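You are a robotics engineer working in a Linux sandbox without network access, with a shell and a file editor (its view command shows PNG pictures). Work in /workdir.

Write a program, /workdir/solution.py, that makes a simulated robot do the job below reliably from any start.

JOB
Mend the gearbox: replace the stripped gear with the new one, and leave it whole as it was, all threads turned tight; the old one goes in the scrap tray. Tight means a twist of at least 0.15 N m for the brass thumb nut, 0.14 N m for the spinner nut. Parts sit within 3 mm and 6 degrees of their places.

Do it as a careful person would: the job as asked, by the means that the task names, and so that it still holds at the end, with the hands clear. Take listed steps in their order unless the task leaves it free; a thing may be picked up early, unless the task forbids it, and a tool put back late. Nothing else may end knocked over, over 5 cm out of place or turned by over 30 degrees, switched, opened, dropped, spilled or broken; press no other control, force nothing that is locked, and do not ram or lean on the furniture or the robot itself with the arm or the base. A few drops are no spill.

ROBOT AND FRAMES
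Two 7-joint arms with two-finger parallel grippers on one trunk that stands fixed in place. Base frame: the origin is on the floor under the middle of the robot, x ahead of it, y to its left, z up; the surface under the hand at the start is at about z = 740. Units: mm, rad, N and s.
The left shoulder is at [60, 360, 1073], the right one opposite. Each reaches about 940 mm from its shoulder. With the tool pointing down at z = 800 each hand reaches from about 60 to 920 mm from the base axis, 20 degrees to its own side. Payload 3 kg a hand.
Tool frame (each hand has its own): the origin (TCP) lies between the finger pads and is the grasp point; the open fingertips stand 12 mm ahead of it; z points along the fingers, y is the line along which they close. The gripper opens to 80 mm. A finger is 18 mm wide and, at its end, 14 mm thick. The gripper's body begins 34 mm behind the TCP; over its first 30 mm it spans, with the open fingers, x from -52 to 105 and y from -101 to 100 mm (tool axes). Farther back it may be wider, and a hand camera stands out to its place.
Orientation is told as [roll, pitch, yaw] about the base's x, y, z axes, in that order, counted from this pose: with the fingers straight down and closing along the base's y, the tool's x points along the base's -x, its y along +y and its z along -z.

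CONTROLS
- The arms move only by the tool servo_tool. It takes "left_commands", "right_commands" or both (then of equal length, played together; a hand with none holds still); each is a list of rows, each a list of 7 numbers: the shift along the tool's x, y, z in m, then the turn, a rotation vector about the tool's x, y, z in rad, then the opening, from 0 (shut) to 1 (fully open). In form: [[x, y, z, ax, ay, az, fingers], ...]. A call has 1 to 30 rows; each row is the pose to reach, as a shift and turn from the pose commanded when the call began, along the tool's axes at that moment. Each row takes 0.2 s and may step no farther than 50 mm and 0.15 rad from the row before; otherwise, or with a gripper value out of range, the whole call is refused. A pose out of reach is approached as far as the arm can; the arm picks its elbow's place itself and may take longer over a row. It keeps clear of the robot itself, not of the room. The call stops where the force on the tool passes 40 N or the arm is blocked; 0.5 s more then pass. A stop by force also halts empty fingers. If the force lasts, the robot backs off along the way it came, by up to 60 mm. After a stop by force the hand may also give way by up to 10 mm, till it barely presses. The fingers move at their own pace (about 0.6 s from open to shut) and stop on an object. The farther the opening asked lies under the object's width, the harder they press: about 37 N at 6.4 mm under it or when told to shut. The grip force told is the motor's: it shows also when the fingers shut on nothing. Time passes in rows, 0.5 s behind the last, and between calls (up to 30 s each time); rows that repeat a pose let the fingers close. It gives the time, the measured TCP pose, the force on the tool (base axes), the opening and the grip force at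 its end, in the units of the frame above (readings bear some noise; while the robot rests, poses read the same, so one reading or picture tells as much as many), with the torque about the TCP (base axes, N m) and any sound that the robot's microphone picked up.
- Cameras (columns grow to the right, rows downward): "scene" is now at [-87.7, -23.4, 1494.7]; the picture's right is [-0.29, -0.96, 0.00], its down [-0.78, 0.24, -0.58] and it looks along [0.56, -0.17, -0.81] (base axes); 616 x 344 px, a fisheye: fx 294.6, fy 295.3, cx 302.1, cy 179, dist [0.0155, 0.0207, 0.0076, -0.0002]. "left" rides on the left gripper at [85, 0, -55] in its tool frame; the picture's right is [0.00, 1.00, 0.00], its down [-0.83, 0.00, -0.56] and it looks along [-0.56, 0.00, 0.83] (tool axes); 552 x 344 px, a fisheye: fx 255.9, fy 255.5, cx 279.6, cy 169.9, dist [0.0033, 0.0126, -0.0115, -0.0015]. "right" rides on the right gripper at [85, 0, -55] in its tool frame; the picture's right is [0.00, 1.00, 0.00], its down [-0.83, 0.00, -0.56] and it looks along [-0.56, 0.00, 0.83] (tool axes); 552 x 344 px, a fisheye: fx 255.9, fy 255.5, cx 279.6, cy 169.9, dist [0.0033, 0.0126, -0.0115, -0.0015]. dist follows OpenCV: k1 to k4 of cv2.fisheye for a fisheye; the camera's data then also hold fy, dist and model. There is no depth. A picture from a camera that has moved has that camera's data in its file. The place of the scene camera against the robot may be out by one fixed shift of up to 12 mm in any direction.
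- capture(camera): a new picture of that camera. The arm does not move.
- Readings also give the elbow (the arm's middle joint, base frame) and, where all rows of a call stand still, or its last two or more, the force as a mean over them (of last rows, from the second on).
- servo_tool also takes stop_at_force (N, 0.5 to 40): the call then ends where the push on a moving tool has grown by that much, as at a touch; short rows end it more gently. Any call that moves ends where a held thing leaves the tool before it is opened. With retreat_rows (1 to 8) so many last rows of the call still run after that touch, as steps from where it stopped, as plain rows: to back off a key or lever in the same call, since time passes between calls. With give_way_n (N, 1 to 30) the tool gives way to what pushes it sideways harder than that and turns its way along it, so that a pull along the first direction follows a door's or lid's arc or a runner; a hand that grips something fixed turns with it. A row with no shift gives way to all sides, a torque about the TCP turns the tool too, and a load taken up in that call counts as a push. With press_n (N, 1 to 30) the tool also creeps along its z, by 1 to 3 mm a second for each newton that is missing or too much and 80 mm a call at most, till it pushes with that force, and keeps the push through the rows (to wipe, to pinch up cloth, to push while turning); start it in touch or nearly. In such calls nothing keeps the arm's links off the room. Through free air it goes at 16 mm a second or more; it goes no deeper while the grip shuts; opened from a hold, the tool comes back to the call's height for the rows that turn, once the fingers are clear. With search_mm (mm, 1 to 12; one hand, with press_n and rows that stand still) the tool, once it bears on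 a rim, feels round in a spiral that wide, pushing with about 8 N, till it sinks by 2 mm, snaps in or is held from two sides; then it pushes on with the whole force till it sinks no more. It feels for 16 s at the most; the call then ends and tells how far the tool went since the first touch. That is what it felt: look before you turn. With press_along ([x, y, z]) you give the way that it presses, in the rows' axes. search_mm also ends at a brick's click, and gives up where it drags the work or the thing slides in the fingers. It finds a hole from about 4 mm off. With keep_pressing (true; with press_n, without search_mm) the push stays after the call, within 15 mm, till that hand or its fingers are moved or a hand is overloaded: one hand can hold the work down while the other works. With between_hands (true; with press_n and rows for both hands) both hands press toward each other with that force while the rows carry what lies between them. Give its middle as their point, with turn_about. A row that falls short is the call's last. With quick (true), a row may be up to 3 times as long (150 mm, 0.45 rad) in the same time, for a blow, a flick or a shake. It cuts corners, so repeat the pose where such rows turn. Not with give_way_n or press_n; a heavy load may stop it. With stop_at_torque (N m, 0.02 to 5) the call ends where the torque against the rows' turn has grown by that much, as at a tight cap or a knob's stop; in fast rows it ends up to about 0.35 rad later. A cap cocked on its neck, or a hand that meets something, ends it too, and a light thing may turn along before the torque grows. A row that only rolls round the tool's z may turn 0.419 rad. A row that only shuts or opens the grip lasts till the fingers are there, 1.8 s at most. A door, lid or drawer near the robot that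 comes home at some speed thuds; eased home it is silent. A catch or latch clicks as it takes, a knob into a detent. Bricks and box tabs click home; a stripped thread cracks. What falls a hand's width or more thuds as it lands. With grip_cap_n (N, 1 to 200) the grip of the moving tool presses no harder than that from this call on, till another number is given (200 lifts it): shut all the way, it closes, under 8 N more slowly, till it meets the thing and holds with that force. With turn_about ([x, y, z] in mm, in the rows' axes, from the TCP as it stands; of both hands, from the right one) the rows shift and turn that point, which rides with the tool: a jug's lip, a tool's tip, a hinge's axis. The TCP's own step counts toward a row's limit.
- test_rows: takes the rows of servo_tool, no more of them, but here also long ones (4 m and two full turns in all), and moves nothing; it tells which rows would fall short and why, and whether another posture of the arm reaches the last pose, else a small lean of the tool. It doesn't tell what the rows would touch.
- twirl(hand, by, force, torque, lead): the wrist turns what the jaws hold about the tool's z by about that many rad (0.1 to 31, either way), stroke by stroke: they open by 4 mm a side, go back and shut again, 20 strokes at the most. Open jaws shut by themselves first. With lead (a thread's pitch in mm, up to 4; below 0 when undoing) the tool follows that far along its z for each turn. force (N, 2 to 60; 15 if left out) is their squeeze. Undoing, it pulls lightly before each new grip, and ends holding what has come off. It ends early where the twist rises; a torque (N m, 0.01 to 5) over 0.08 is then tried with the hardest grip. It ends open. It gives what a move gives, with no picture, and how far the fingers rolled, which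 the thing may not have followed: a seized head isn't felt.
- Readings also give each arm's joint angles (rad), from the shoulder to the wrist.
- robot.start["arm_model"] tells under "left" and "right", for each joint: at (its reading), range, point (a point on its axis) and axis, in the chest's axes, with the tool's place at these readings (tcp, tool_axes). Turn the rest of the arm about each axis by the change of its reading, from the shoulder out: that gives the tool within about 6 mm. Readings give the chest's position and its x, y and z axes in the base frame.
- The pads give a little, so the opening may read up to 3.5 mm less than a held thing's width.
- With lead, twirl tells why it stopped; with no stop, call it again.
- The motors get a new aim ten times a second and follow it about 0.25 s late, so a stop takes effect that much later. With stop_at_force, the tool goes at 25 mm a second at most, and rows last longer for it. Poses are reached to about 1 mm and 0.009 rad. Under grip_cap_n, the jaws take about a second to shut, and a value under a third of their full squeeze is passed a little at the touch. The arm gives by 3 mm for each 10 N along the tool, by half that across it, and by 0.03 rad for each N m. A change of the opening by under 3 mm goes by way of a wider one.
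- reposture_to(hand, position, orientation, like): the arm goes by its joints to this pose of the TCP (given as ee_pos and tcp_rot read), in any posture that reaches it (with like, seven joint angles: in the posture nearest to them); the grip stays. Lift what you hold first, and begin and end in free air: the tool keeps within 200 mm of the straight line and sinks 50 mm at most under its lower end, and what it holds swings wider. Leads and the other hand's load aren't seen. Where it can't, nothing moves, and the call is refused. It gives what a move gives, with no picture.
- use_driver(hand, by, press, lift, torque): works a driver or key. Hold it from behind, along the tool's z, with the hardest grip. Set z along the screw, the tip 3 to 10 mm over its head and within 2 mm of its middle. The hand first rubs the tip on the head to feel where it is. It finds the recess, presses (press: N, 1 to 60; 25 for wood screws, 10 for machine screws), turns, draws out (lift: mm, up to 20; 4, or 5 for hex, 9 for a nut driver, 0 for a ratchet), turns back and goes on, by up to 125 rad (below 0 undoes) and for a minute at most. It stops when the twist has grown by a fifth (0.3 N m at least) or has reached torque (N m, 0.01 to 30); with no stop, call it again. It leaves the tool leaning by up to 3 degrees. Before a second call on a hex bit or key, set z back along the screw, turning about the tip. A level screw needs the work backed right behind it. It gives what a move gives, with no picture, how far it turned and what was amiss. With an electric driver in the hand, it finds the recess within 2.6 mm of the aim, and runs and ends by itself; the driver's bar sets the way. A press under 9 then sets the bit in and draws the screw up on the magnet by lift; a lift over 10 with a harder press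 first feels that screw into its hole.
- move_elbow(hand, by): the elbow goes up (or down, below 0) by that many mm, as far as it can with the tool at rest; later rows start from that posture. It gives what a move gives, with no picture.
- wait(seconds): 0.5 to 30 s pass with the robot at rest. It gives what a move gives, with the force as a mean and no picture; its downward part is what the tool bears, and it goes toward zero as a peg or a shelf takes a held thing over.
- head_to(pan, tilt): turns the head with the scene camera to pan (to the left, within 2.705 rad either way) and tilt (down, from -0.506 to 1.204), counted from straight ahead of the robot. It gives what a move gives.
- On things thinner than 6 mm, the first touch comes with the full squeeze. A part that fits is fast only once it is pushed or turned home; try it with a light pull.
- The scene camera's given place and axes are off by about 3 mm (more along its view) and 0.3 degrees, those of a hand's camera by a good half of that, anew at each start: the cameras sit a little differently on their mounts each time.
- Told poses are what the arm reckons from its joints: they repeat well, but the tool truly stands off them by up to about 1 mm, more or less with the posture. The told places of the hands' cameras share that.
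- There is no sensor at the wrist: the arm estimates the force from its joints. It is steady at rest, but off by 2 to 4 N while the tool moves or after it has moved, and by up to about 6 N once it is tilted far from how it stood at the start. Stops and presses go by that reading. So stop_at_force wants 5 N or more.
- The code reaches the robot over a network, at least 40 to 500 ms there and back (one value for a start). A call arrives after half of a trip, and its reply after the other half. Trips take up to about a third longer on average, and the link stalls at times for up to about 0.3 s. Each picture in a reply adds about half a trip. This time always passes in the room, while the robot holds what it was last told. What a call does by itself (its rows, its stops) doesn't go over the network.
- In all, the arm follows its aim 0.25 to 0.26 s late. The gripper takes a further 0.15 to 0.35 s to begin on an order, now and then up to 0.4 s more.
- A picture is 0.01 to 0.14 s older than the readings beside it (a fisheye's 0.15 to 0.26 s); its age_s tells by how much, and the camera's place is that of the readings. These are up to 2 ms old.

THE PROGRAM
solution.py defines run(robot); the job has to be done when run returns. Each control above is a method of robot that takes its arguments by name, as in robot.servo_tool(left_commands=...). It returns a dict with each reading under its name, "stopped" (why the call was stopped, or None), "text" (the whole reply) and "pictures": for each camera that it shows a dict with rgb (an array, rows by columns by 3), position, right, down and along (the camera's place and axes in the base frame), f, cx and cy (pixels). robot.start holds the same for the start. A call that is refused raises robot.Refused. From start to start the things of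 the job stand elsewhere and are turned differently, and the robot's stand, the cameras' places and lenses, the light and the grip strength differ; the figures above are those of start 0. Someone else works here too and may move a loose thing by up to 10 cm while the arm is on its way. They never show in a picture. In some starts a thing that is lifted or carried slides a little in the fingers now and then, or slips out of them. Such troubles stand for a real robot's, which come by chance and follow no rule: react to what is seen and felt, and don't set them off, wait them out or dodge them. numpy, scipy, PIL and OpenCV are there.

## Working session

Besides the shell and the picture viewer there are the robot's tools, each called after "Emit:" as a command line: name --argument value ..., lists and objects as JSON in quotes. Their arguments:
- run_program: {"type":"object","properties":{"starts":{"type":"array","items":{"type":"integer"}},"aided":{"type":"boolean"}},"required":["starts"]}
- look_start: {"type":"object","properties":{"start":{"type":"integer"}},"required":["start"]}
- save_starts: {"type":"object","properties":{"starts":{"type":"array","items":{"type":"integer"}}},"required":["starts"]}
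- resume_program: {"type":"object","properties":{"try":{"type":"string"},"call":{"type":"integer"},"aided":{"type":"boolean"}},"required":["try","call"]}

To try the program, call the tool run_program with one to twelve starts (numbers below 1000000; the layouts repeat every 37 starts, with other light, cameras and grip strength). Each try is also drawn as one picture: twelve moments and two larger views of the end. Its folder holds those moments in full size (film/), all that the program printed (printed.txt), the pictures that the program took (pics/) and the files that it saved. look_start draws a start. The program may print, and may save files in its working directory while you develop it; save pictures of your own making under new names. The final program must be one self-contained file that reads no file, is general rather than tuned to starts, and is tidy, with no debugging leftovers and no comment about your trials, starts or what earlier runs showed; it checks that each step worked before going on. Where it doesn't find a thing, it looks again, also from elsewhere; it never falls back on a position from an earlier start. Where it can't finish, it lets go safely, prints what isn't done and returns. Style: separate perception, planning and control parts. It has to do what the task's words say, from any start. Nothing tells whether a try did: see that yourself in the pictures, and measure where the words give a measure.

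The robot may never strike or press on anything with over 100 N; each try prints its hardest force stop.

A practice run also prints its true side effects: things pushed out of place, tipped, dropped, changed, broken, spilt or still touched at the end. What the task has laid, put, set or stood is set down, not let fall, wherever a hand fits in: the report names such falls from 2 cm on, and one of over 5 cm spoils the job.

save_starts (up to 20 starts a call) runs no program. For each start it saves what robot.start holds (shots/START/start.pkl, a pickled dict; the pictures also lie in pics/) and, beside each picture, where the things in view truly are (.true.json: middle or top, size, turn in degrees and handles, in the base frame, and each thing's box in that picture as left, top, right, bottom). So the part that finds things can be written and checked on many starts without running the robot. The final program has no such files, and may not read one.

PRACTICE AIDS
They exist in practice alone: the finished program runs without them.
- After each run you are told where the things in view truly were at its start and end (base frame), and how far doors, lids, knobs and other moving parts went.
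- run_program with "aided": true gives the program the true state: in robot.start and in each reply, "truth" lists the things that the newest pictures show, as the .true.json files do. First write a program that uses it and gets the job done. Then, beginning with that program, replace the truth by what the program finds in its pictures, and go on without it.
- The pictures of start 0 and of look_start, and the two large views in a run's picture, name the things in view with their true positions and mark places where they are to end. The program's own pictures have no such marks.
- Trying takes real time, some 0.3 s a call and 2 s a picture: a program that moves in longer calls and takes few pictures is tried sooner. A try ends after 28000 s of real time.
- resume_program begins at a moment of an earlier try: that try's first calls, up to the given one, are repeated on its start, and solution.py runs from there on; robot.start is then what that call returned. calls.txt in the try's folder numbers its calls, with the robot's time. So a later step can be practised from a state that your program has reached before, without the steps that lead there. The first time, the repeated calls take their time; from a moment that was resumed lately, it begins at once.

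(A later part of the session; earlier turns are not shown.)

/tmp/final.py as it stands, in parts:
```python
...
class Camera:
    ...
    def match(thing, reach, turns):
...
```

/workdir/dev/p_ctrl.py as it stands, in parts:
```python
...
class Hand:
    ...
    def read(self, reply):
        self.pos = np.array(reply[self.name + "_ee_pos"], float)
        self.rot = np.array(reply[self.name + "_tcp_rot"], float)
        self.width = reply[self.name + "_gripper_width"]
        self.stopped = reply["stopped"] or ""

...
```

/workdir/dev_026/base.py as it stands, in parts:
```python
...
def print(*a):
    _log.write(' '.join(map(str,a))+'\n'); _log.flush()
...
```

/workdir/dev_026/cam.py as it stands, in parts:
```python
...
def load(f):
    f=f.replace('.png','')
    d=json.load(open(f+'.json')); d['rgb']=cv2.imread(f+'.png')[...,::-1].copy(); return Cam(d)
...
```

View /workdir/v/a.png

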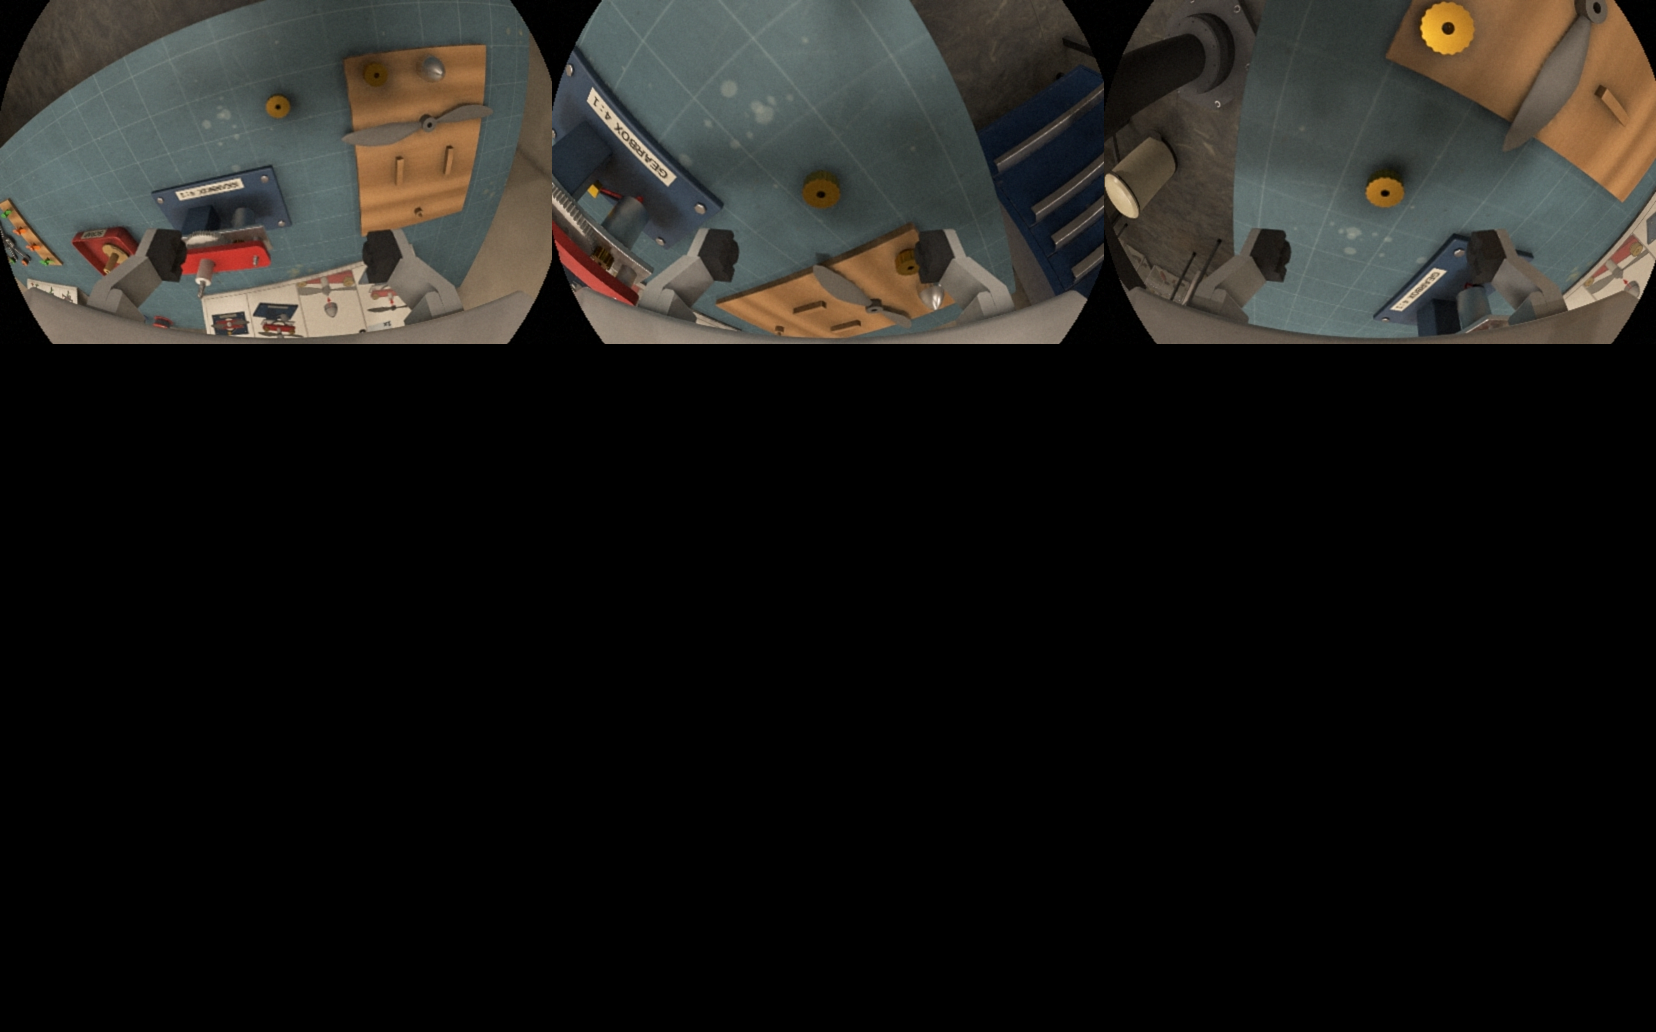

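```bash
cd /workdir && python3 - <<'E'
from PIL import Image
fs=['/workdir/runs/029_start116/pics/%d_left.png'%i for i in (528,531,535,540,543,545,553,555,557)]
W=Image.new('RGB',(552*3,344*3))
for i,f in enumerate(fs[:9]): W.paste(Image.open(f),(552*(i%3),344*(i//3)))
W.save('/workdir/v/a.png')
E
```

```text
(no output)
```

View /workdir/v/a.png

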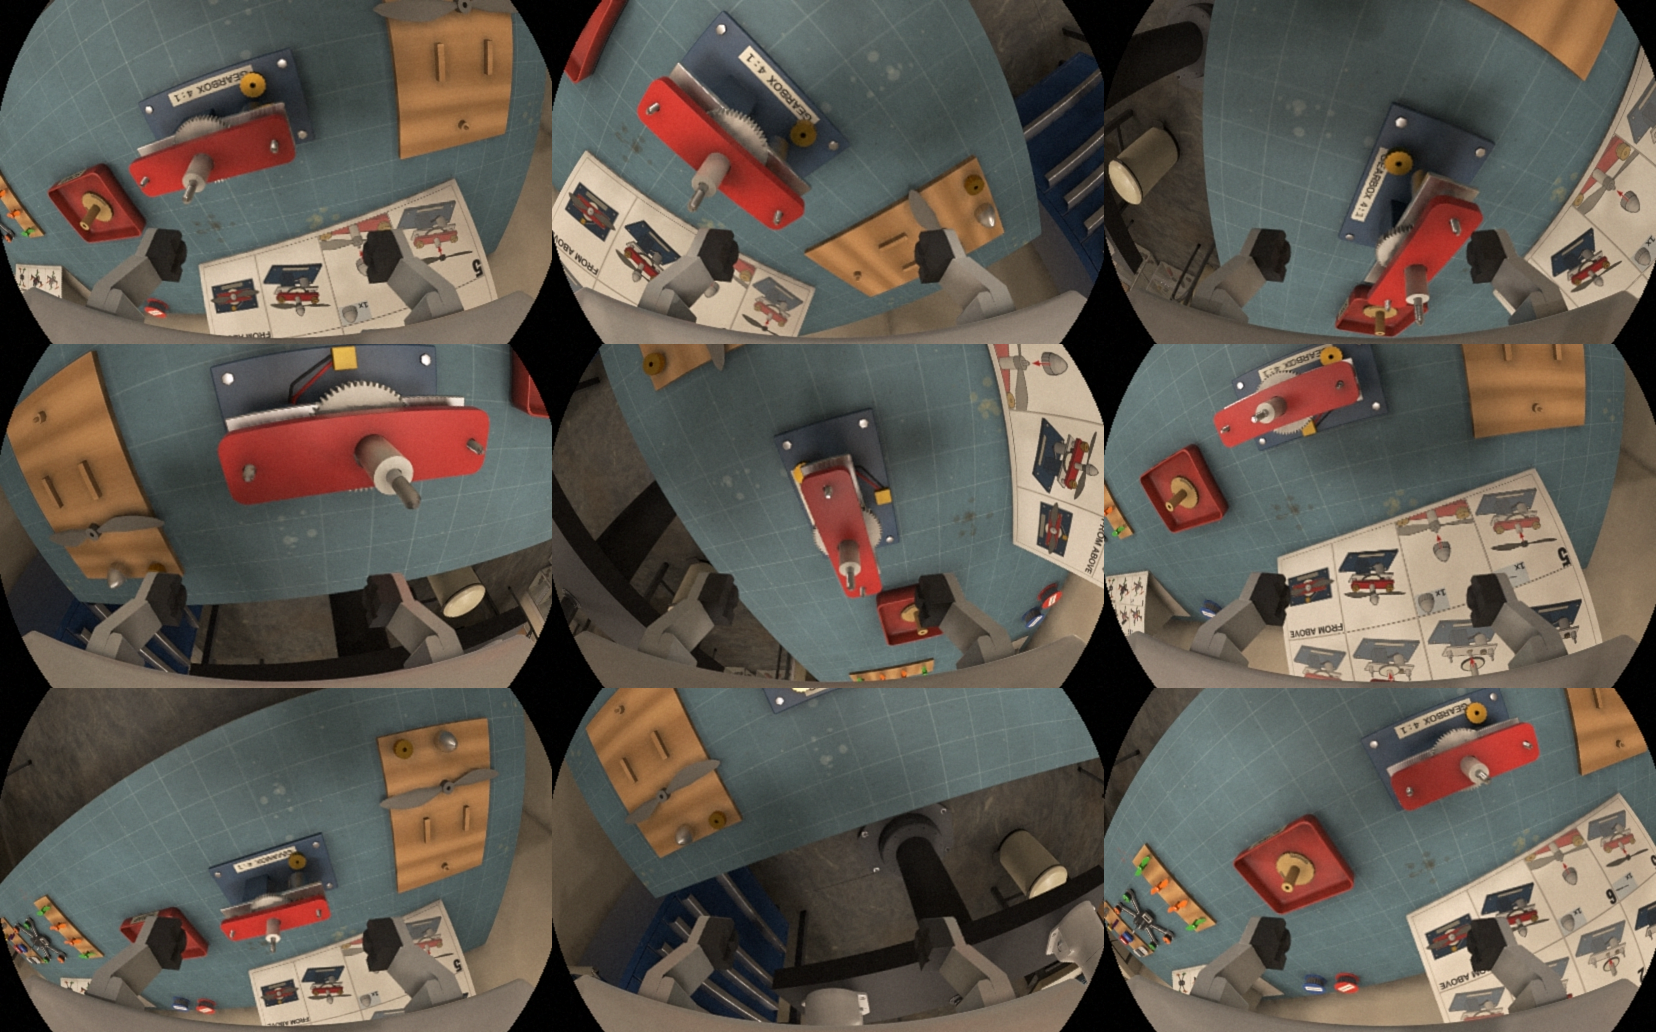

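```bash
cd /workdir && cat dev/triples.py dev/tp.py | head -60; (timeout 500 python3 dev/evalex.py runs/029_start96 2>&1 | head -5 | cut -c1-200)
```

```text
from tp import *
NAMES={'nut':'thumb nut','spinner':'spinner','new':'new gear','old':'stripped','guard':'guard','prop':'slow flyer'}
def triples(d):
    P=run_pics(d); cams={}; out=[]; cur=[]
    for f,m in P:
        if m['camera'] not in cams: cams[m['camera']]=Camera(pic(f),m[m['camera']+'_gripper_width'])
        if 'examine' in m['by']:
            cur.append((f,m))
            if len(cur)==3: out.append(cur); cur=[]
    res=[]
    for tr in out:
        # aim point: closest approach of the three cameras to the table
        m=tr[0][1]; h=m['camera']
        pts=[]
        for f,m in tr:
            pos=np.array(m[h+'_ee_pos']); yaw=m[h+'_tcp_rot'][2]; pts.append((pos,yaw))
        res.append((tr,cams[h],pts))
    return res
def views(tr,cam):
    return [cam.view(pic(f),hiding(pic(f),m[m['camera']+'_gripper_width'])) for f,m in tr]
if __name__=='__main__':
    for d in sys.argv[1:]:
        for i,(tr,cam,pts) in enumerate(triples(d)):
            c=np.mean([p for p,_ in pts],axis=0)
            T=[t for t in tr[1][1].get('truth',[]) if 'centre' in t and distance(t['centre'],c)<70]
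            print(d,i,tr[0][1]['time'],c.round(),[(t['name'][-9:],t['centre'],t['yaw'],t['tilt']) for t in T])
import sys,json,glob,pickle,time; sys.path.insert(0,'/workdir/dev')
exec(''.join(open(f'/workdir/dev/p_{n}.py').read() for n in ('head','perc','plan','ctrl','job')))
from truth import *
np.set_printoptions(precision=2,suppress=True,linewidth=200)
def pic(f):
    f=f.replace('.png',''); d=json.load(open(f+'.json')); d={k:(np.array(v) if isinstance(v,list) else v) for k,v in d.items()}; d['rgb']=cv2.imread(f+'.png')[...,::-1].copy(); return d
def hiding(p,w,extra=()):
    A=np.array([p['right'],p['down'],p['along']]); R=A.T@CAMERA_AXES; tcp=p['position']-R@CAMERA_PLACE
    return [tcp+box(*b)@R.T for b in finger_boxes(w)]+list(extra)
PAL=np.array([[90,110,60],[200,60,0],[220,220,220],[80,150,200],[0,220,255],[0,0,220]],np.uint8)
def show(v,things=()):
    a=v.picture['rgb'][...,::-1].copy(); b=PAL[v.colours]; b[~v.seen]//=3
    for t in things:
        for p in t.pieces:
            h=cv2.convexHull(v.pixels(p).astype(np.float32)); cv2.polylines(a,[np.round(h*16).astype(np.int32)],True,(0,255,0),1,cv2.LINE_AA,4)
    return np.hstack([a,b])
def run_pics(d):
    M=[json.loads(l) for l in open(d+'/meta.jsonl')]
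    F=[f for f in sorted(glob.glob(d+'/pics/*.png'),key=lambda f:int(f.split('/')[-1].split('_')[0])) if '/000' not in f and 'scene' not in f]
    M=[m for m in M if m['camera']!='scene']
    return list(zip(F[len(F)-len(M):],M))
ok   029_start96 0 new gear real was True 0 | lk 0.99 lean 0 err [ 0.4  1.9 -0. ] dyaw 40 | true [631.0, 244.0, 763.0] 0 1s
BAD  029_start96 1 new gear false was True 0 | lk 0.48 lean 0 err [-166.  326.  813.] dyaw 13 | true [915.0, -79.0, 17.0] 117 1s
BAD  029_start96 2 new gear false was True 0 | lk 0.49 lean 0 err [-166.   325.2  813. ] dyaw 13 | true [915.0, -79.0, 17.0] 117 1s
BAD  029_start96 3 new gear false was True 0 | lk 0.49 lean 0 err [-166.3  325.9  813. ] dyaw 13 | true [915.0, -79.0, 17.0] 117 1s
BAD  029_start96 4 new gear false was True 0 | lk 0.50 lean 0 err [-166.6  324.   813. ] dyaw 13 | true [915.0, -79.0, 17.0] 117 1s
```

```bash
cd /workdir && nproc; ls -d runs/019_* runs/020_* runs/029_* | xargs -P 6 -n 1 sh -c 'timeout 520 python3 dev/evalex.py $0 2>/dev/null' > /tmp/ex_before.txt; wc -l /tmp/ex_before.txt; for k in "new gear" "stripped gear" "thumb nut" "spinner nut"; do for r in real false; do echo "$k $r: $(grep "$k $r" /tmp/ex_before.txt | sed -E 's/.*lk ([-0-9.]+).*/\1/' | sort -n | tr '\n' ' ')"; done; done | cut -c1-400
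```

```text
2
385 /tmp/ex_before.txt
new gear real: 0.82 0.97 0.97 0.98 0.98 0.98 0.99 0.99 0.99 0.99 0.99 0.99 1.00 1.00 1.00 1.00 1.00 1.00 1.00 1.00 1.00 1.00 1.00 1.00 1.00 1.00 1.00 1.00 1.00 1.00 1.00 1.00 
new gear false: 0.48 0.48 0.48 0.49 0.49 0.49 0.49 0.49 0.49 0.49 0.50 0.50 0.50 0.50 
stripped gear real: 0.81 0.82 0.82 0.87 0.88 0.91 0.92 0.93 0.93 0.93 0.93 0.93 0.93 0.93 0.93 0.94 0.94 0.94 0.94 0.94 0.94 0.94 0.94 0.94 0.94 0.94 0.94 0.94 0.94 0.94 0.94 0.95 0.95 0.96 0.96 0.96 0.96 0.96 0.96 0.98 0.98 
stripped gear false: 
thumb nut real: 0.00 0.00 0.75 0.77 0.77 0.77 0.78 0.79 0.79 0.79 0.79 0.80 0.81 0.81 0.81 0.81 0.81 0.82 0.82 0.82 0.82 0.82 0.82 0.82 0.82 0.82 0.83 0.83 0.83 0.83 0.83 0.83 0.83 0.83 0.83 0.83 0.83 0.83 0.83 0.83 0.83 0.83 0.83 0.83 0.84 0.84 0.84 0.84 0.84 0.84 0.84 0.84 0.84 0.84 0.84 0.85 0.85 0.85 0.85 0.85 0.85 0.85 0.86 0.86 0.86 0.87 0.87 0.87 0.87 0.87 0.87 0.89 0.90 0.90 0.92 0.93 0.93
thumb nut false: 0.00 0.00 0.00 0.00 0.00 0.22 0.25 0.25 0.27 0.32 0.33 0.34 0.35 0.38 0.38 0.40 0.47 
spinner nut real: 0.24 0.79 0.79 0.80 0.81 0.81 0.81 0.81 0.82 0.82 0.82 0.82 0.83 0.83 0.83 0.83 0.83 0.83 0.83 0.83 0.83 0.83 0.84 0.84 0.85 0.85 0.85 0.85 0.85 0.86 0.86 0.86 0.87 0.87 0.87 0.87 0.88 0.88 0.88 0.89 0.89 0.89 0.90 0.92 0.93 0.95 
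spinner nut false: 0.00 0.00 0.00 0.00 0.00 0.00 0.00 0.00 0.00 0.00 0.00 0.00 0.00 0.00 0.00 0.00 0.00 0.00 0.00 0.00 0.08 0.09 0.13 0.16 0.17 0.20 0.20 0.21 0.21 0.21 0.21 0.22 0.22 0.23 0.23 0.23 0.27 0.27 0.30 0.32 0.35 0.38 0.38 0.44 0.44 0.50 0.58 0.81 0.87 0.88 
```

```bash
cd /workdir && grep BAD /tmp/ex_before.txt | grep -v "029_start96" | cut -c1-190; for k in guard propeller; do for r in real false; do echo "$k $r: $(grep "$k $r" /tmp/ex_before.txt | sed -E 's/.*lk ([-0-9.]+).*/\1/' | sort -n | tr '\n' ' ')"; done; done | cut -c1-300
```

```text
BAD  019_start0 0 spinner nut real was True 32 | lk 0.89 lean 32 err [0.1 1.5 6.3] dyaw 43 | true [669.0, 157.0, 751.0] 115 4s
BAD  019_start10 1 spinner nut false was False None | lk 0.81 lean 0 err [0.2 0.3 0. ] dyaw -70 | true [684.0, 249.0, 756.0] 0 8s
BAD  019_start10 2 spinner nut false was False None | lk 0.88 lean 0 err [-0.9 -2.5  0. ] dyaw -70 | true [684.0, 249.0, 756.0] 0 7s
BAD  019_start10 5 spinner nut false was False None | lk 0.87 lean 0 err [ 0.6 -1.8  0. ] dyaw -70 | true [684.0, 249.0, 756.0] 0 9s
BAD  019_start16 12 second thumb nut real was True 90 | lk 0.78 lean 90 err [-1.5  0.2  4.5] dyaw 84 | true [684.0, 70.0, 747.0] 0 4s
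BAD  019_start1 17 guard real was False None | lk 0.78 lean 3 err [ 10.1  -4.5 -10. ] dyaw -1 | true [717.0, 263.0, 766.0] 90 4s
BAD  019_start10 7 spinner nut false was False None | lk 0.50 lean 115 err [4.4 1.8 4.8] dyaw -28 | true [684.0, 249.0, 756.0] 0 8s
BAD  019_start1 18 guard real was False None | lk 0.74 lean 2 err [ 5.9 -0.1  9.4] dyaw 3 | true [717.0, 263.0, 766.0] 90 6s
BAD  019_start1 19 guard real was False None | lk 0.77 lean 2 err [ 5.4 -0.1  9. ] dyaw 4 | true [717.0, 263.0, 766.0] 90 7s
BAD  019_start10 11 spinner nut false was False None | lk 0.58 lean 32 err [-8.5 -6.9  1.3] dyaw -34 | true [684.0, 249.0, 756.0] 0 13s
BAD  019_start10 14 spinner nut real was False None | lk 0.24 lean 32 err [ -7.3 -39.2  72.3] dyaw 29 | true [684.0, 249.0, 756.0] 0 3s
BAD  020_start3 7 guard false was False None | lk 0.98 lean 1 err [ 0.1 -3.6 -0.8] dyaw -1 | true [745.0, 381.0, 761.0] 0 6s
BAD  020_start3 9 guard false was False None | lk 0.93 lean 0 err [-0.9  0.3  1.7] dyaw 0 | true [717.0, 346.0, 758.0] 17 6s
BAD  020_start3 10 guard real was True 0 | lk 0.95 lean 0 err [ 0.6 -0.3  0.1] dyaw 1 | true [717.0, 346.0, 758.0] 17 5s
BAD  020_start22 14 second thumb nut real was True 90 | lk 0.87 lean 52 err [-1.   0.7  3.3] dyaw 5 | true [684.0, 219.0, 747.0] 0 3s
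BAD  029_start112 3 second thumb nut false was True 52 | lk 0.47 lean 52 err [-55.6  -8.5   3.3] dyaw -88 | true [790.0, 521.0, 756.0] 0 2s
BAD  020_start9 4 second thumb nut real was True 180 | lk 0.87 lean 180 err [ 0.3 -0.8  2. ] dyaw 40 | true [622.0, 237.0, 753.0] 0 4s
BAD  029_start116 7 first thumb nut real was False None | lk 0.00 lean 90 err [18.9 11.3 67.5] dyaw 53 | true [722.0, 143.0, 755.0] 0 2s
BAD  029_start116 8 first thumb nut real was False None | lk 0.00 lean 52 err [ -0.2 -41.1  71.3] dyaw -70 | true [722.0, 143.0, 755.0] 0 3s
BAD  029_start123 0 spinner nut real was True 0 | lk 0.86 lean 0 err [-4.3  1.4  5. ] dyaw 60 | true [664.0, 69.0, 751.0] 115 4s
BAD  029_start135 3 second thumb nut real was True 180 | lk 0.87 lean 180 err [ 0.7 -0.6  0. ] dyaw 71 | true [673.0, 228.0, 747.0] 0 2s
BAD  029_start135 4 second thumb nut real was True 52 | lk 0.77 lean 52 err [-1.8  0.3 -1.7] dyaw -83 | true [687.0, -51.0, 752.0] 90 2s
guard real: 0.74 0.77 0.78 0.94 0.95 0.97 0.97 0.97 0.97 0.98 0.98 0.98 0.98 0.98 0.98 0.98 0.98 0.98 0.98 0.98 0.98 0.98 0.98 0.98 0.98 0.98 0.98 0.98 0.98 0.98 0.99 0.99 0.99 0.99 0.99 0.99 0.99 0.99 0.99 0.99 0.99 0.99 0.99 0.99 0.99 0.99 0.99 0.99 1.00 1.00 1.00 
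guard false: 0.93 0.98 
propeller real: 0.93 0.93 0.93 0.93 0.94 0.94 0.95 0.97 0.97 0.98 0.99 0.99 0.99 0.99 0.99 0.99 0.99 0.99 0.99 0.99 0.99 0.99 0.99 0.99 0.99 0.99 0.99 0.99 0.99 0.99 0.99 0.99 0.99 0.99 0.99 
propeller false: 
```

```bash
cd /workdir && diff -rq dev dev_026 | head; grep -n "marks" dev/p_*.py; grep -n "hand.travel" dev/p_job.py
```

```text
Files dev/p_ctrl.py and dev_026/p_ctrl.py differ
Files dev/p_job.py and dev_026/p_job.py differ
Files dev/p_plan.py and dev_026/p_plan.py differ
dev/p_head.py:107:    marks: tuple = ()       # flat patches of another colour
dev/p_head.py:205:             marks=(box((-45, 45), (31, 46), (9,)), *(drum(5, (11,), xy) for xy in product((-73, 73), (-38, 38)))))
dev/p_head.py:227:    def marks(self):
dev/p_head.py:228:        return [self.to_base(mark) for mark in self.kind.marks]
dev/p_perc.py:183:            alike += [mark for other in others for mark in other.marks]
38:                hand.travel(hand.arm.rest())
51:                hand.travel(hand.arm.lookout(*shift), FULL_OPENING)
79:            hand.travel(Pose(stand.point(0, back, height), stand.yaw - QUARTER), FULL_OPENING)
125:            hand.travel(pose, FULL_OPENING)
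144:            hand.travel(pose, None if hand.load else FULL_OPENING)
163:            hand.travel(plan_look(hand.arm, above, self.terrain()))
218:        hand.travel(pose.at_height(max(pose.pos[2], part.seat + part.height) + 28), part.width + FINGER_ROOM)
503:            hand.travel(plan_look(hand.arm, closer, terrain), FULL_OPENING)
517:            hand.travel(above, opening)
605:            hand.travel(hand.arm.rest())
```

```bash
cd /workdir && python3 - <<'E'
import re,glob
for d in sorted(glob.glob('runs/029_*')):
    J=[];S=[]
    for l in open(d+'/log.txt'):
        m=re.match(r'\s*([\d.]+) #\d+ (\S+) l .*j3 (\S+) j7 (\S+)',l)
        if m:
            J.append((float(m[1]),float(m[3]),float(m[4]),m[2]))
            if re.search('unscrew|screw_home|start_thread',m[2]): S.append(J[-1])
    print(d[5:], 'j3 all %.1f..%.1f'%(min(j[1] for j in J),max(j[1] for j in J)),'j7 %.1f..%.1f'%(min(j[2] for j in J),max(j[2] for j in J)),'| strokes j3 %.1f..%.1f j7 %.1f..%.1f'%(min(j[1] for j in S),max(j[1] for j in S),min(j[2] for j in S),max(j[2] for j in S)))
E
grep -E " l \[" runs/029_start94/log.txt | sed -E 's/^ *([0-9.]+) #[0-9]+ ([a-z_<]+) l (\[[^]]*\]) (\[[^]]*\]).*(j3 \S+ j7 \S+).*/\1 \2 \3 \4 \5/' | awk '{j=$(NF-2); if (j-p>0.25||p-j>0.25) {print; p=j}}' | head -30; python3 -c "
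import pickle;s=pickle.load(open('shots/0/start.pkl','rb'));print(s['arm_model']['left']['range'])"
```

```text
029_start112 j3 all -0.5..1.1 j7 -2.9..1.6 | strokes j3 -0.4..1.0 j7 -2.8..1.6
029_start114 j3 all -0.2..2.8 j7 -3.6..1.4 | strokes j3 -0.2..2.4 j7 -3.5..1.4
029_start116 j3 all -0.2..2.3 j7 -2.9..1.7 | strokes j3 -0.2..0.9 j7 -2.8..1.7
029_start118 j3 all -0.2..2.6 j7 -3.5..1.6 | strokes j3 -0.2..0.6 j7 -2.7..1.4
029_start120 j3 all -0.2..1.2 j7 -2.8..1.9 | strokes j3 -0.2..1.1 j7 -2.8..1.9
029_start123 j3 all -0.2..2.5 j7 -3.6..1.5 | strokes j3 -0.2..2.3 j7 -3.3..1.5
029_start126 j3 all -0.3..1.1 j7 -2.7..1.7 | strokes j3 -0.3..0.9 j7 -2.7..1.7
029_start129 j3 all -0.4..0.7 j7 -3.2..1.6 | strokes j3 -0.3..0.7 j7 -2.8..1.6
029_start135 j3 all -0.3..1.2 j7 -2.9..1.7 | strokes j3 -0.3..0.8 j7 -2.7..1.7
029_start88 j3 all -0.4..1.1 j7 -2.9..1.6 | strokes j3 -0.4..0.9 j7 -2.8..1.6
029_start94 j3 all -0.6..2.7 j7 -3.3..1.5 | strokes j3 -0.3..0.6 j7 -2.8..1.4
029_start96 j3 all -0.3..1.0 j7 -2.7..1.5 | strokes j3 -0.3..0.6 j7 -2.7..1.4
23.7 travel<close_on<unscrew [749.4 200.6 927.5] [-0.001, -0.002, -1.652] j3 0.3 j7 -1.3
33.9 grip<unscrew<detach [750.8 200.7 878.1] [-0.002, -0.002, 3.052] j3 0.6 j7 -2.7
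38.1 unscrew<detach<take [750.2 199.7 878.7] [0.002, 0.0, 1.272] j3 -0.2 j7 1.4
44.5 grip<unscrew<detach [751.4 200.6 878.5] [0.002, 0.005, 3.051] j3 0.6 j7 -2.7
47.5 unscrew<detach<take [749.9 199.2 879.1] [0.004, 0.0, 1.27] j3 -0.2 j7 1.4
53.7 grip<unscrew<detach [751.1 200.8 879.5] [0.002, 0.0, 3.052] j3 0.6 j7 -2.7
56.8 unscrew<detach<take [749.9 199.2 880. ] [0.004, -0.002, 1.272] j3 -0.2 j7 1.4
63.2 grip<unscrew<detach [751.5 200.9 880.2] [-0.007, 0.002, 3.054] j3 0.6 j7 -2.7
66.2 unscrew<detach<take [750.  198.9 881. ] [0.003, -0.002, 1.272] j3 -0.2 j7 1.4
72.4 grip<unscrew<detach [751.4 200.6 880.6] [-0.007, 0.003, 3.058] j3 0.6 j7 -2.7
75.4 unscrew<detach<take [750.  199.2 881.2] [0.002, -0.004, 1.27] j3 -0.2 j7 1.4
81.7 grip<unscrew<detach [751.2 200.8 881.7] [-0.002, 0.003, 3.052] j3 0.6 j7 -2.7
84.8 unscrew<detach<take [749.9 199.2 882.5] [0.004, -0.002, 1.269] j3 -0.2 j7 1.4
90.9 grip<unscrew<detach [751.5 200.5 882.8] [-0.007, 0.004, 3.054] j3 0.6 j7 -2.7
94.0 unscrew<detach<take [750.  199.7 883.3] [0.002, -0.002, 1.272] j3 -0.2 j7 1.4
100.3 grip<unscrew<detach [751.  200.8 883.2] [-0.002, 0.0, 3.056] j3 0.6 j7 -2.7
103.3 unscrew<detach<take [750.  199.7 883.7] [0.004, 0.0, 1.274] j3 -0.2 j7 1.4
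109.7 grip<unscrew<detach [751.  200.6 883.8] [-0.005, 0.0, 3.053] j3 0.6 j7 -2.7
112.9 unscrew<detach<take [750.4 199.1 884.2] [0.0, 0.002, 1.272] j3 -0.2 j7 1.4
134.3 travel<close_on<detach [751.  199.7 927.5] [-0.002, 0.001, -1.571] j3 0.3 j7 -1.2
169.5 grip<unscrew<detach [750.6 256.7 845.2] [0.0, 0.002, 3.127] j3 0.6 j7 -2.7
173.6 unscrew<detach<take [750.1 255.9 845.5] [-0.002, 0.005, 1.351] j3 -0.2 j7 1.4
179.8 grip<unscrew<detach [750.4 257.  845.5] [0.005, 0.0, 3.133] j3 0.6 j7 -2.7
182.8 unscrew<detach<take [750.  255.8 845.9] [0.0, 0.003, 1.347] j3 -0.2 j7 1.4
189.4 grip<unscrew<detach [750.4 256.8 846.3] [-0.003, 0.0, 3.133] j3 0.6 j7 -2.7
192.5 unscrew<detach<take [750.  255.9 846.6] [0.002, 0.003, 1.349] j3 -0.2 j7 1.4
198.6 grip<unscrew<detach [750.3 257.1 846.7] [0.005, -0.004, 3.128] j3 0.6 j7 -2.7
201.7 unscrew<detach<take [750.3 256.  847.2] [0.002, 0.002, 1.349] j3 -0.2 j7 1.4
208.1 grip<unscrew<detach [749.7 256.7 846.9] [0.001, 0.0, 3.133] j3 0.6 j7 -2.7
211.2 unscrew<detach<take [750.2 256.7 847.4] [-0.002, 0.002, 1.353] j3 -0.2 j7 1.4
[[-2.86234, 2.86234], [-1.72788, 1.72788], [-2.86234, 2.86234], [0.10472, 3.03687], [-2.86234, 2.86234], [-0.57596, 3.12414], [-3.64774, 2.07694]]
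```

```bash
cd /workdir && python3 - <<'E'
import re,glob
for d in sorted(glob.glob('runs/029_*')):
    prev=None;n=0;out=[]
    for l in open(d+'/log.txt'):
        m=re.match(r'\s*([\d.]+) #(\d+) (\S+) l (\[[^\]]*\]) (\[[^\]]*\]).*j3 (\S+) j7 (\S+)',l)
        if m:
            j=float(m[6]); hi=j>1.35
            if prev and hi!=prev[0]:
                if hi: out.append('   from '+prev[1])
                out.append(('UP   ' if hi else 'DOWN ')+' '.join(m.groups()))
            prev=(hi,' '.join(m.groups()))
    if out: print(d); print('\n'.join(o[:130] for o in out[:12]))
E
```

```text
runs/029_start114
   from 576.3 279 travel<use<take [ 470.1  479.4 1129.8] [0.002, 0.002, 0.007] 0.8 -0.6
UP   608.1 299 travel<locate<get_at [648.5 174.5 928.6] [0.003, 0.007, -0.302] 2.1 -0.4
DOWN 1914.5 977 travel<use<nearest_hand [ 468.2  479.3 1128.1] [-0.005, -0.005, 0.002] 1.0 -1.0
runs/029_start116
   from 1057.8 499 travel<locate<get_at [610.6 156.4 977.9] [0.0, -0.002, -0.353] 0.9 0.2
UP   1061.8 501 travel<locate<get_at [611.5 156.2 978. ] [0.002, -0.005, 2.777] 1.4 -2.6
DOWN 1068.8 503 travel<locate<get_at [751.3  16.8 978.1] [0.0, 0.0, -0.454] 0.6 0.2
   from 1185.2 558 travel<withdraw<<module> [ 530.7 -283.7  927. ] [0.007, -0.004, 2.344] 1.0 -2.8
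UP   1192.2 559 travel<withdraw<<module> [ 471.6  480.7 1127.6] [0.002, 0.0, 0.0] 2.3 0.2
runs/029_start118
   from 667.5 298 travel<use<take [659.8 -62.7 928.3] [0.0, -0.002, 2.667] 1.2 -2.6
UP   673.5 299 travel<use<take [ 471.5  480.3 1128.5] [-0.004, -0.002, 0.002] 2.2 0.2
DOWN 733.0 330 travel<use<nearest_hand [ 469.8  481.2 1126.8] [-0.006, -0.004, -0.003] 0.9 -0.7
   from 733.0 330 travel<use<nearest_hand [ 469.8  481.2 1126.8] [-0.006, -0.004, -0.003] 0.9 -0.7
UP   745.0 334 travel<locate<get_at [625.4 -46.2 926.8] [0.0, 0.004, -0.621] 2.1 -0.4
DOWN 772.1 348 travel<use<take [ 470.1  480.1 1127.6] [0.0, 0.0, 0.005] 0.9 -0.8
   from 772.1 348 travel<use<take [ 470.1  480.1 1127.6] [0.0, 0.0, 0.005] 0.9 -0.8
UP   807.0 368 travel<locate<get_at [625.3  93.4 926.6] [-0.002, 0.007, -0.44] 1.9 -0.5
DOWN 910.3 424 travel<locate<get_at [483.2 473.8 977.5] [0.0, -0.003, 0.273] 1.3 -0.7
   from 914.1 426 travel<locate<get_at [484.1 473.2 977.4] [-0.002, -0.002, -2.889] 1.1 -3.5
UP   920.5 428 travel<locate<get_at [623.8 335.6 978. ] [-0.002, 0.002, -0.037] 1.6 -0.6
DOWN 936.4 434 travel<withdraw<<module> [ 469.6  479.9 1126.6] [-0.007, -0.002, 0.003] 1.0 -0.8
runs/029_start123
   from 685.5 301 travel<use<take [ 469.5  479.7 1128.1] [0.002, -0.002, 0.002] 0.8 -0.7
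UP   728.7 321 travel<locate<get_at [ 670.  -145.7  928.4] [0.002, 0.002, -0.691] 2.2 -0.2
DOWN 733.6 323 travel<use<take [ 470.6  480.7 1128.1] [-0.004, -0.004, -0.007] 0.8 -0.7
   from 733.6 323 travel<use<take [ 470.6  480.7 1128.1] [-0.004, -0.004, -0.007] 0.8 -0.7
UP   770.4 342 travel<locate<get_at [689.1 -44.9 926.7] [0.002, 0.0, -0.574] 2.2 -0.3
DOWN 1552.9 692 travel<use<nearest_hand [ 468.7  479.7 1128. ] [0.0, 0.0, 0.0] 1.0 -1.0
runs/029_start94
   from 1024.6 446 check_load<carry<hover [ 470.9  480.2 1128.5] [-0.002, 0.002, -0.005] 0.7 -0.6
UP   1071.2 467 travel<locate<get_at [615.3 -58.8 926.9] [0.0, 0.003, -0.646] 2.3 -0.3
DOWN 1521.2 681 travel<withdraw<<module> [ 469.2  479.2 1128.4] [0.004, 0.0, 0.007] 1.0 -1.2
```

```bash
cd /workdir && ls runs/029_start114 runs/025_start94; head -c 600 runs/029_start114/calls.txt; python3 - <<'E'
import pickle,glob,numpy as np
np.set_printoptions(precision=2,suppress=True,linewidth=200)
for i in range(0,27,2):
    try: s=pickle.load(open(f'shots/{i}/start.pkl','rb'))
    except Exception as e: continue
    print(i,np.array(s['left_ee_pos']),np.array(s['left_joint angles']),np.array(s['right_ee_pos']),np.array(s['right_joint angles'])[:3])
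E
python3 - <<'E'
import re,glob
for d in sorted(glob.glob('/workdir/runs/0*')):
    try: L=open(d+'/log.txt').read()
    except Exception: continue
    S=[(float(m[2]),float(m[3])) for m in re.finditer(r'#\d+ (\S*(?:unscrew|screw_home|start_thread)\S*) l .*j3 (\S+) j7 (\S+)',L)]
    if S and (max(s[0] for s in S)>1.4 or 'fell short' in L): print(d[14:],'j3max',max(s[0] for s in S),'j7min',min(s[1] for s in S),'short',L.count('fell short'))
E
```

```text
runs/025_start94:
calls.txt
film
film.png
pics
printed.txt
solution.py

runs/029_start114:
calls.txt
film
film.png
log.txt
meta.jsonl
pics
printed.txt
solution.py
1 1.6 s servo_tool
2 1.6 s capture
3 3.1 s servo_tool
4 3.1 s capture
5 8.7 s servo_tool
6 10.8 s servo_tool
7 10.9 s capture
8 13.6 s servo_tool
9 13.7 s capture
10 17.1 s servo_tool
11 18.0 s servo_tool
12 20.6 s servo_tool
13 21.5 s servo_tool
14 22.7 s servo_tool
15 25.6 s servo_tool
16 26.4 s servo_tool
17 29.1 s servo_tool
18 29.9 s servo_tool
19 34.9 s servo_tool
20 37.6 s servo_tool
21 38.4 s servo_tool
22 43.3 s servo_tool
23 46.1 s servo_tool
24 46.8 s servo_tool
25 51.8 s servo_tool
26 54.7 s servo_tool
27 55.4 s servo_tool
28 60.3 s servo_tool
29 63.1 s servo_tool
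30 63.8 s servo_t0 [ 607.8  286.1 1078.6] [0.06 0.01 0.07 2.04 0.   1.1  0.13] [ 597.3 -166.7 1160.2] [0.27 0.03 0.08]
2 [ 566.3  402.6 1078.7] [-0.06 -0.12 -0.02  2.19 -0.    1.07 -0.08] [ 484.8   -9.8 1103.7] [ 0.59 -0.02  0.1 ]
4 [ 540.2  277.1 1158.2] [ 0.08 -0.23  0.08  2.1   0.02  1.27  0.15] [ 612.9 -233.9 1109.1] [0.14 0.03 0.09]
6 [ 494.  317. 1147.] [ 0.04 -0.39  0.05  2.28  0.02  1.25  0.08] [ 598.2 -248.4 1156.8] [ 0.12 -0.04  0.09]
8 [ 615.9  295.  1106.4] [0.04 0.01 0.07 1.96 0.   1.17 0.12] [ 508.4 -109.1 1132.3] [ 0.41 -0.14  0.1 ]
10 [ 442.3  387.2 1166.1] [-0.02 -0.56 -0.04  2.37 -0.02  1.33 -0.05] [ 482.   -56.8 1119.2] [ 0.53 -0.12  0.09]
12 [ 504.5  272.5 1108.9] [ 0.08 -0.32  0.11  2.31  0.04  1.15  0.16] [ 564.1 -183.7 1114.9] [ 0.25 -0.07  0.09]
14 [ 472.4  298.6 1177.7] [ 0.05 -0.45  0.08  2.25  0.04  1.34  0.12] [ 496.9 -196.8 1078.3] [ 0.21 -0.25  0.14]
16 [ 586.3  303.9 1154. ] [ 0.04 -0.1   0.07  1.97  0.01  1.27  0.1 ] [ 480.5 -180.3 1124.8] [ 0.24 -0.31  0.15]
18 [ 511.   310.3 1090.7] [ 0.04 -0.3   0.07  2.34  0.02  1.1   0.09] [ 551.7 -191.5 1108.1] [ 0.23 -0.11  0.1 ]
20 [ 492.   300.2 1118.6] [ 0.05 -0.37  0.08  2.34  0.03  1.18  0.11] [ 649.1 -121.3 1072.3] [0.29 0.27 0.1 ]
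22 [ 523.8  441.3 1125.2] [-0.14 -0.27 -0.03  2.22 -0.01  1.19 -0.17] [ 651.  -107.  1086.3] [0.32 0.28 0.1 ]
24 [ 439.4  317.  1180.4] [ 0.05 -0.56  0.05  2.34  0.03  1.37  0.09] [ 521.3 -151.  1151.5] [ 0.33 -0.17  0.09]
26 [ 497.3  268.3 1093.4] [ 0.08 -0.32  0.12  2.36  0.04  1.11  0.17] [ 508.1 -200.7 1144.1] [ 0.17 -0.27  0.15]
019_start7 j3max 2.2 j7min -2.8 short 0
020_start16 j3max 2.4 j7min -3.4 short 0
020_start9 j3max 0.6 j7min -2.8 short 1
023_start2 j3max 0.6 j7min -2.8 short 2
023_start24 j3max 0.6 j7min -2.7 short 4
023_start25 j3max 0.6 j7min -2.7 short 1
023_start3 j3max 0.6 j7min -2.8 short 2
023_start5 j3max 0.6 j7min -2.9 short 2
023_start6 j3max 0.6 j7min -2.7 short 2
029_start114 j3max 2.4 j7min -3.5 short 0
029_start123 j3max 2.3 j7min -3.3 short 0
029_start94 j3max 0.6 j7min -2.8 short 12
```

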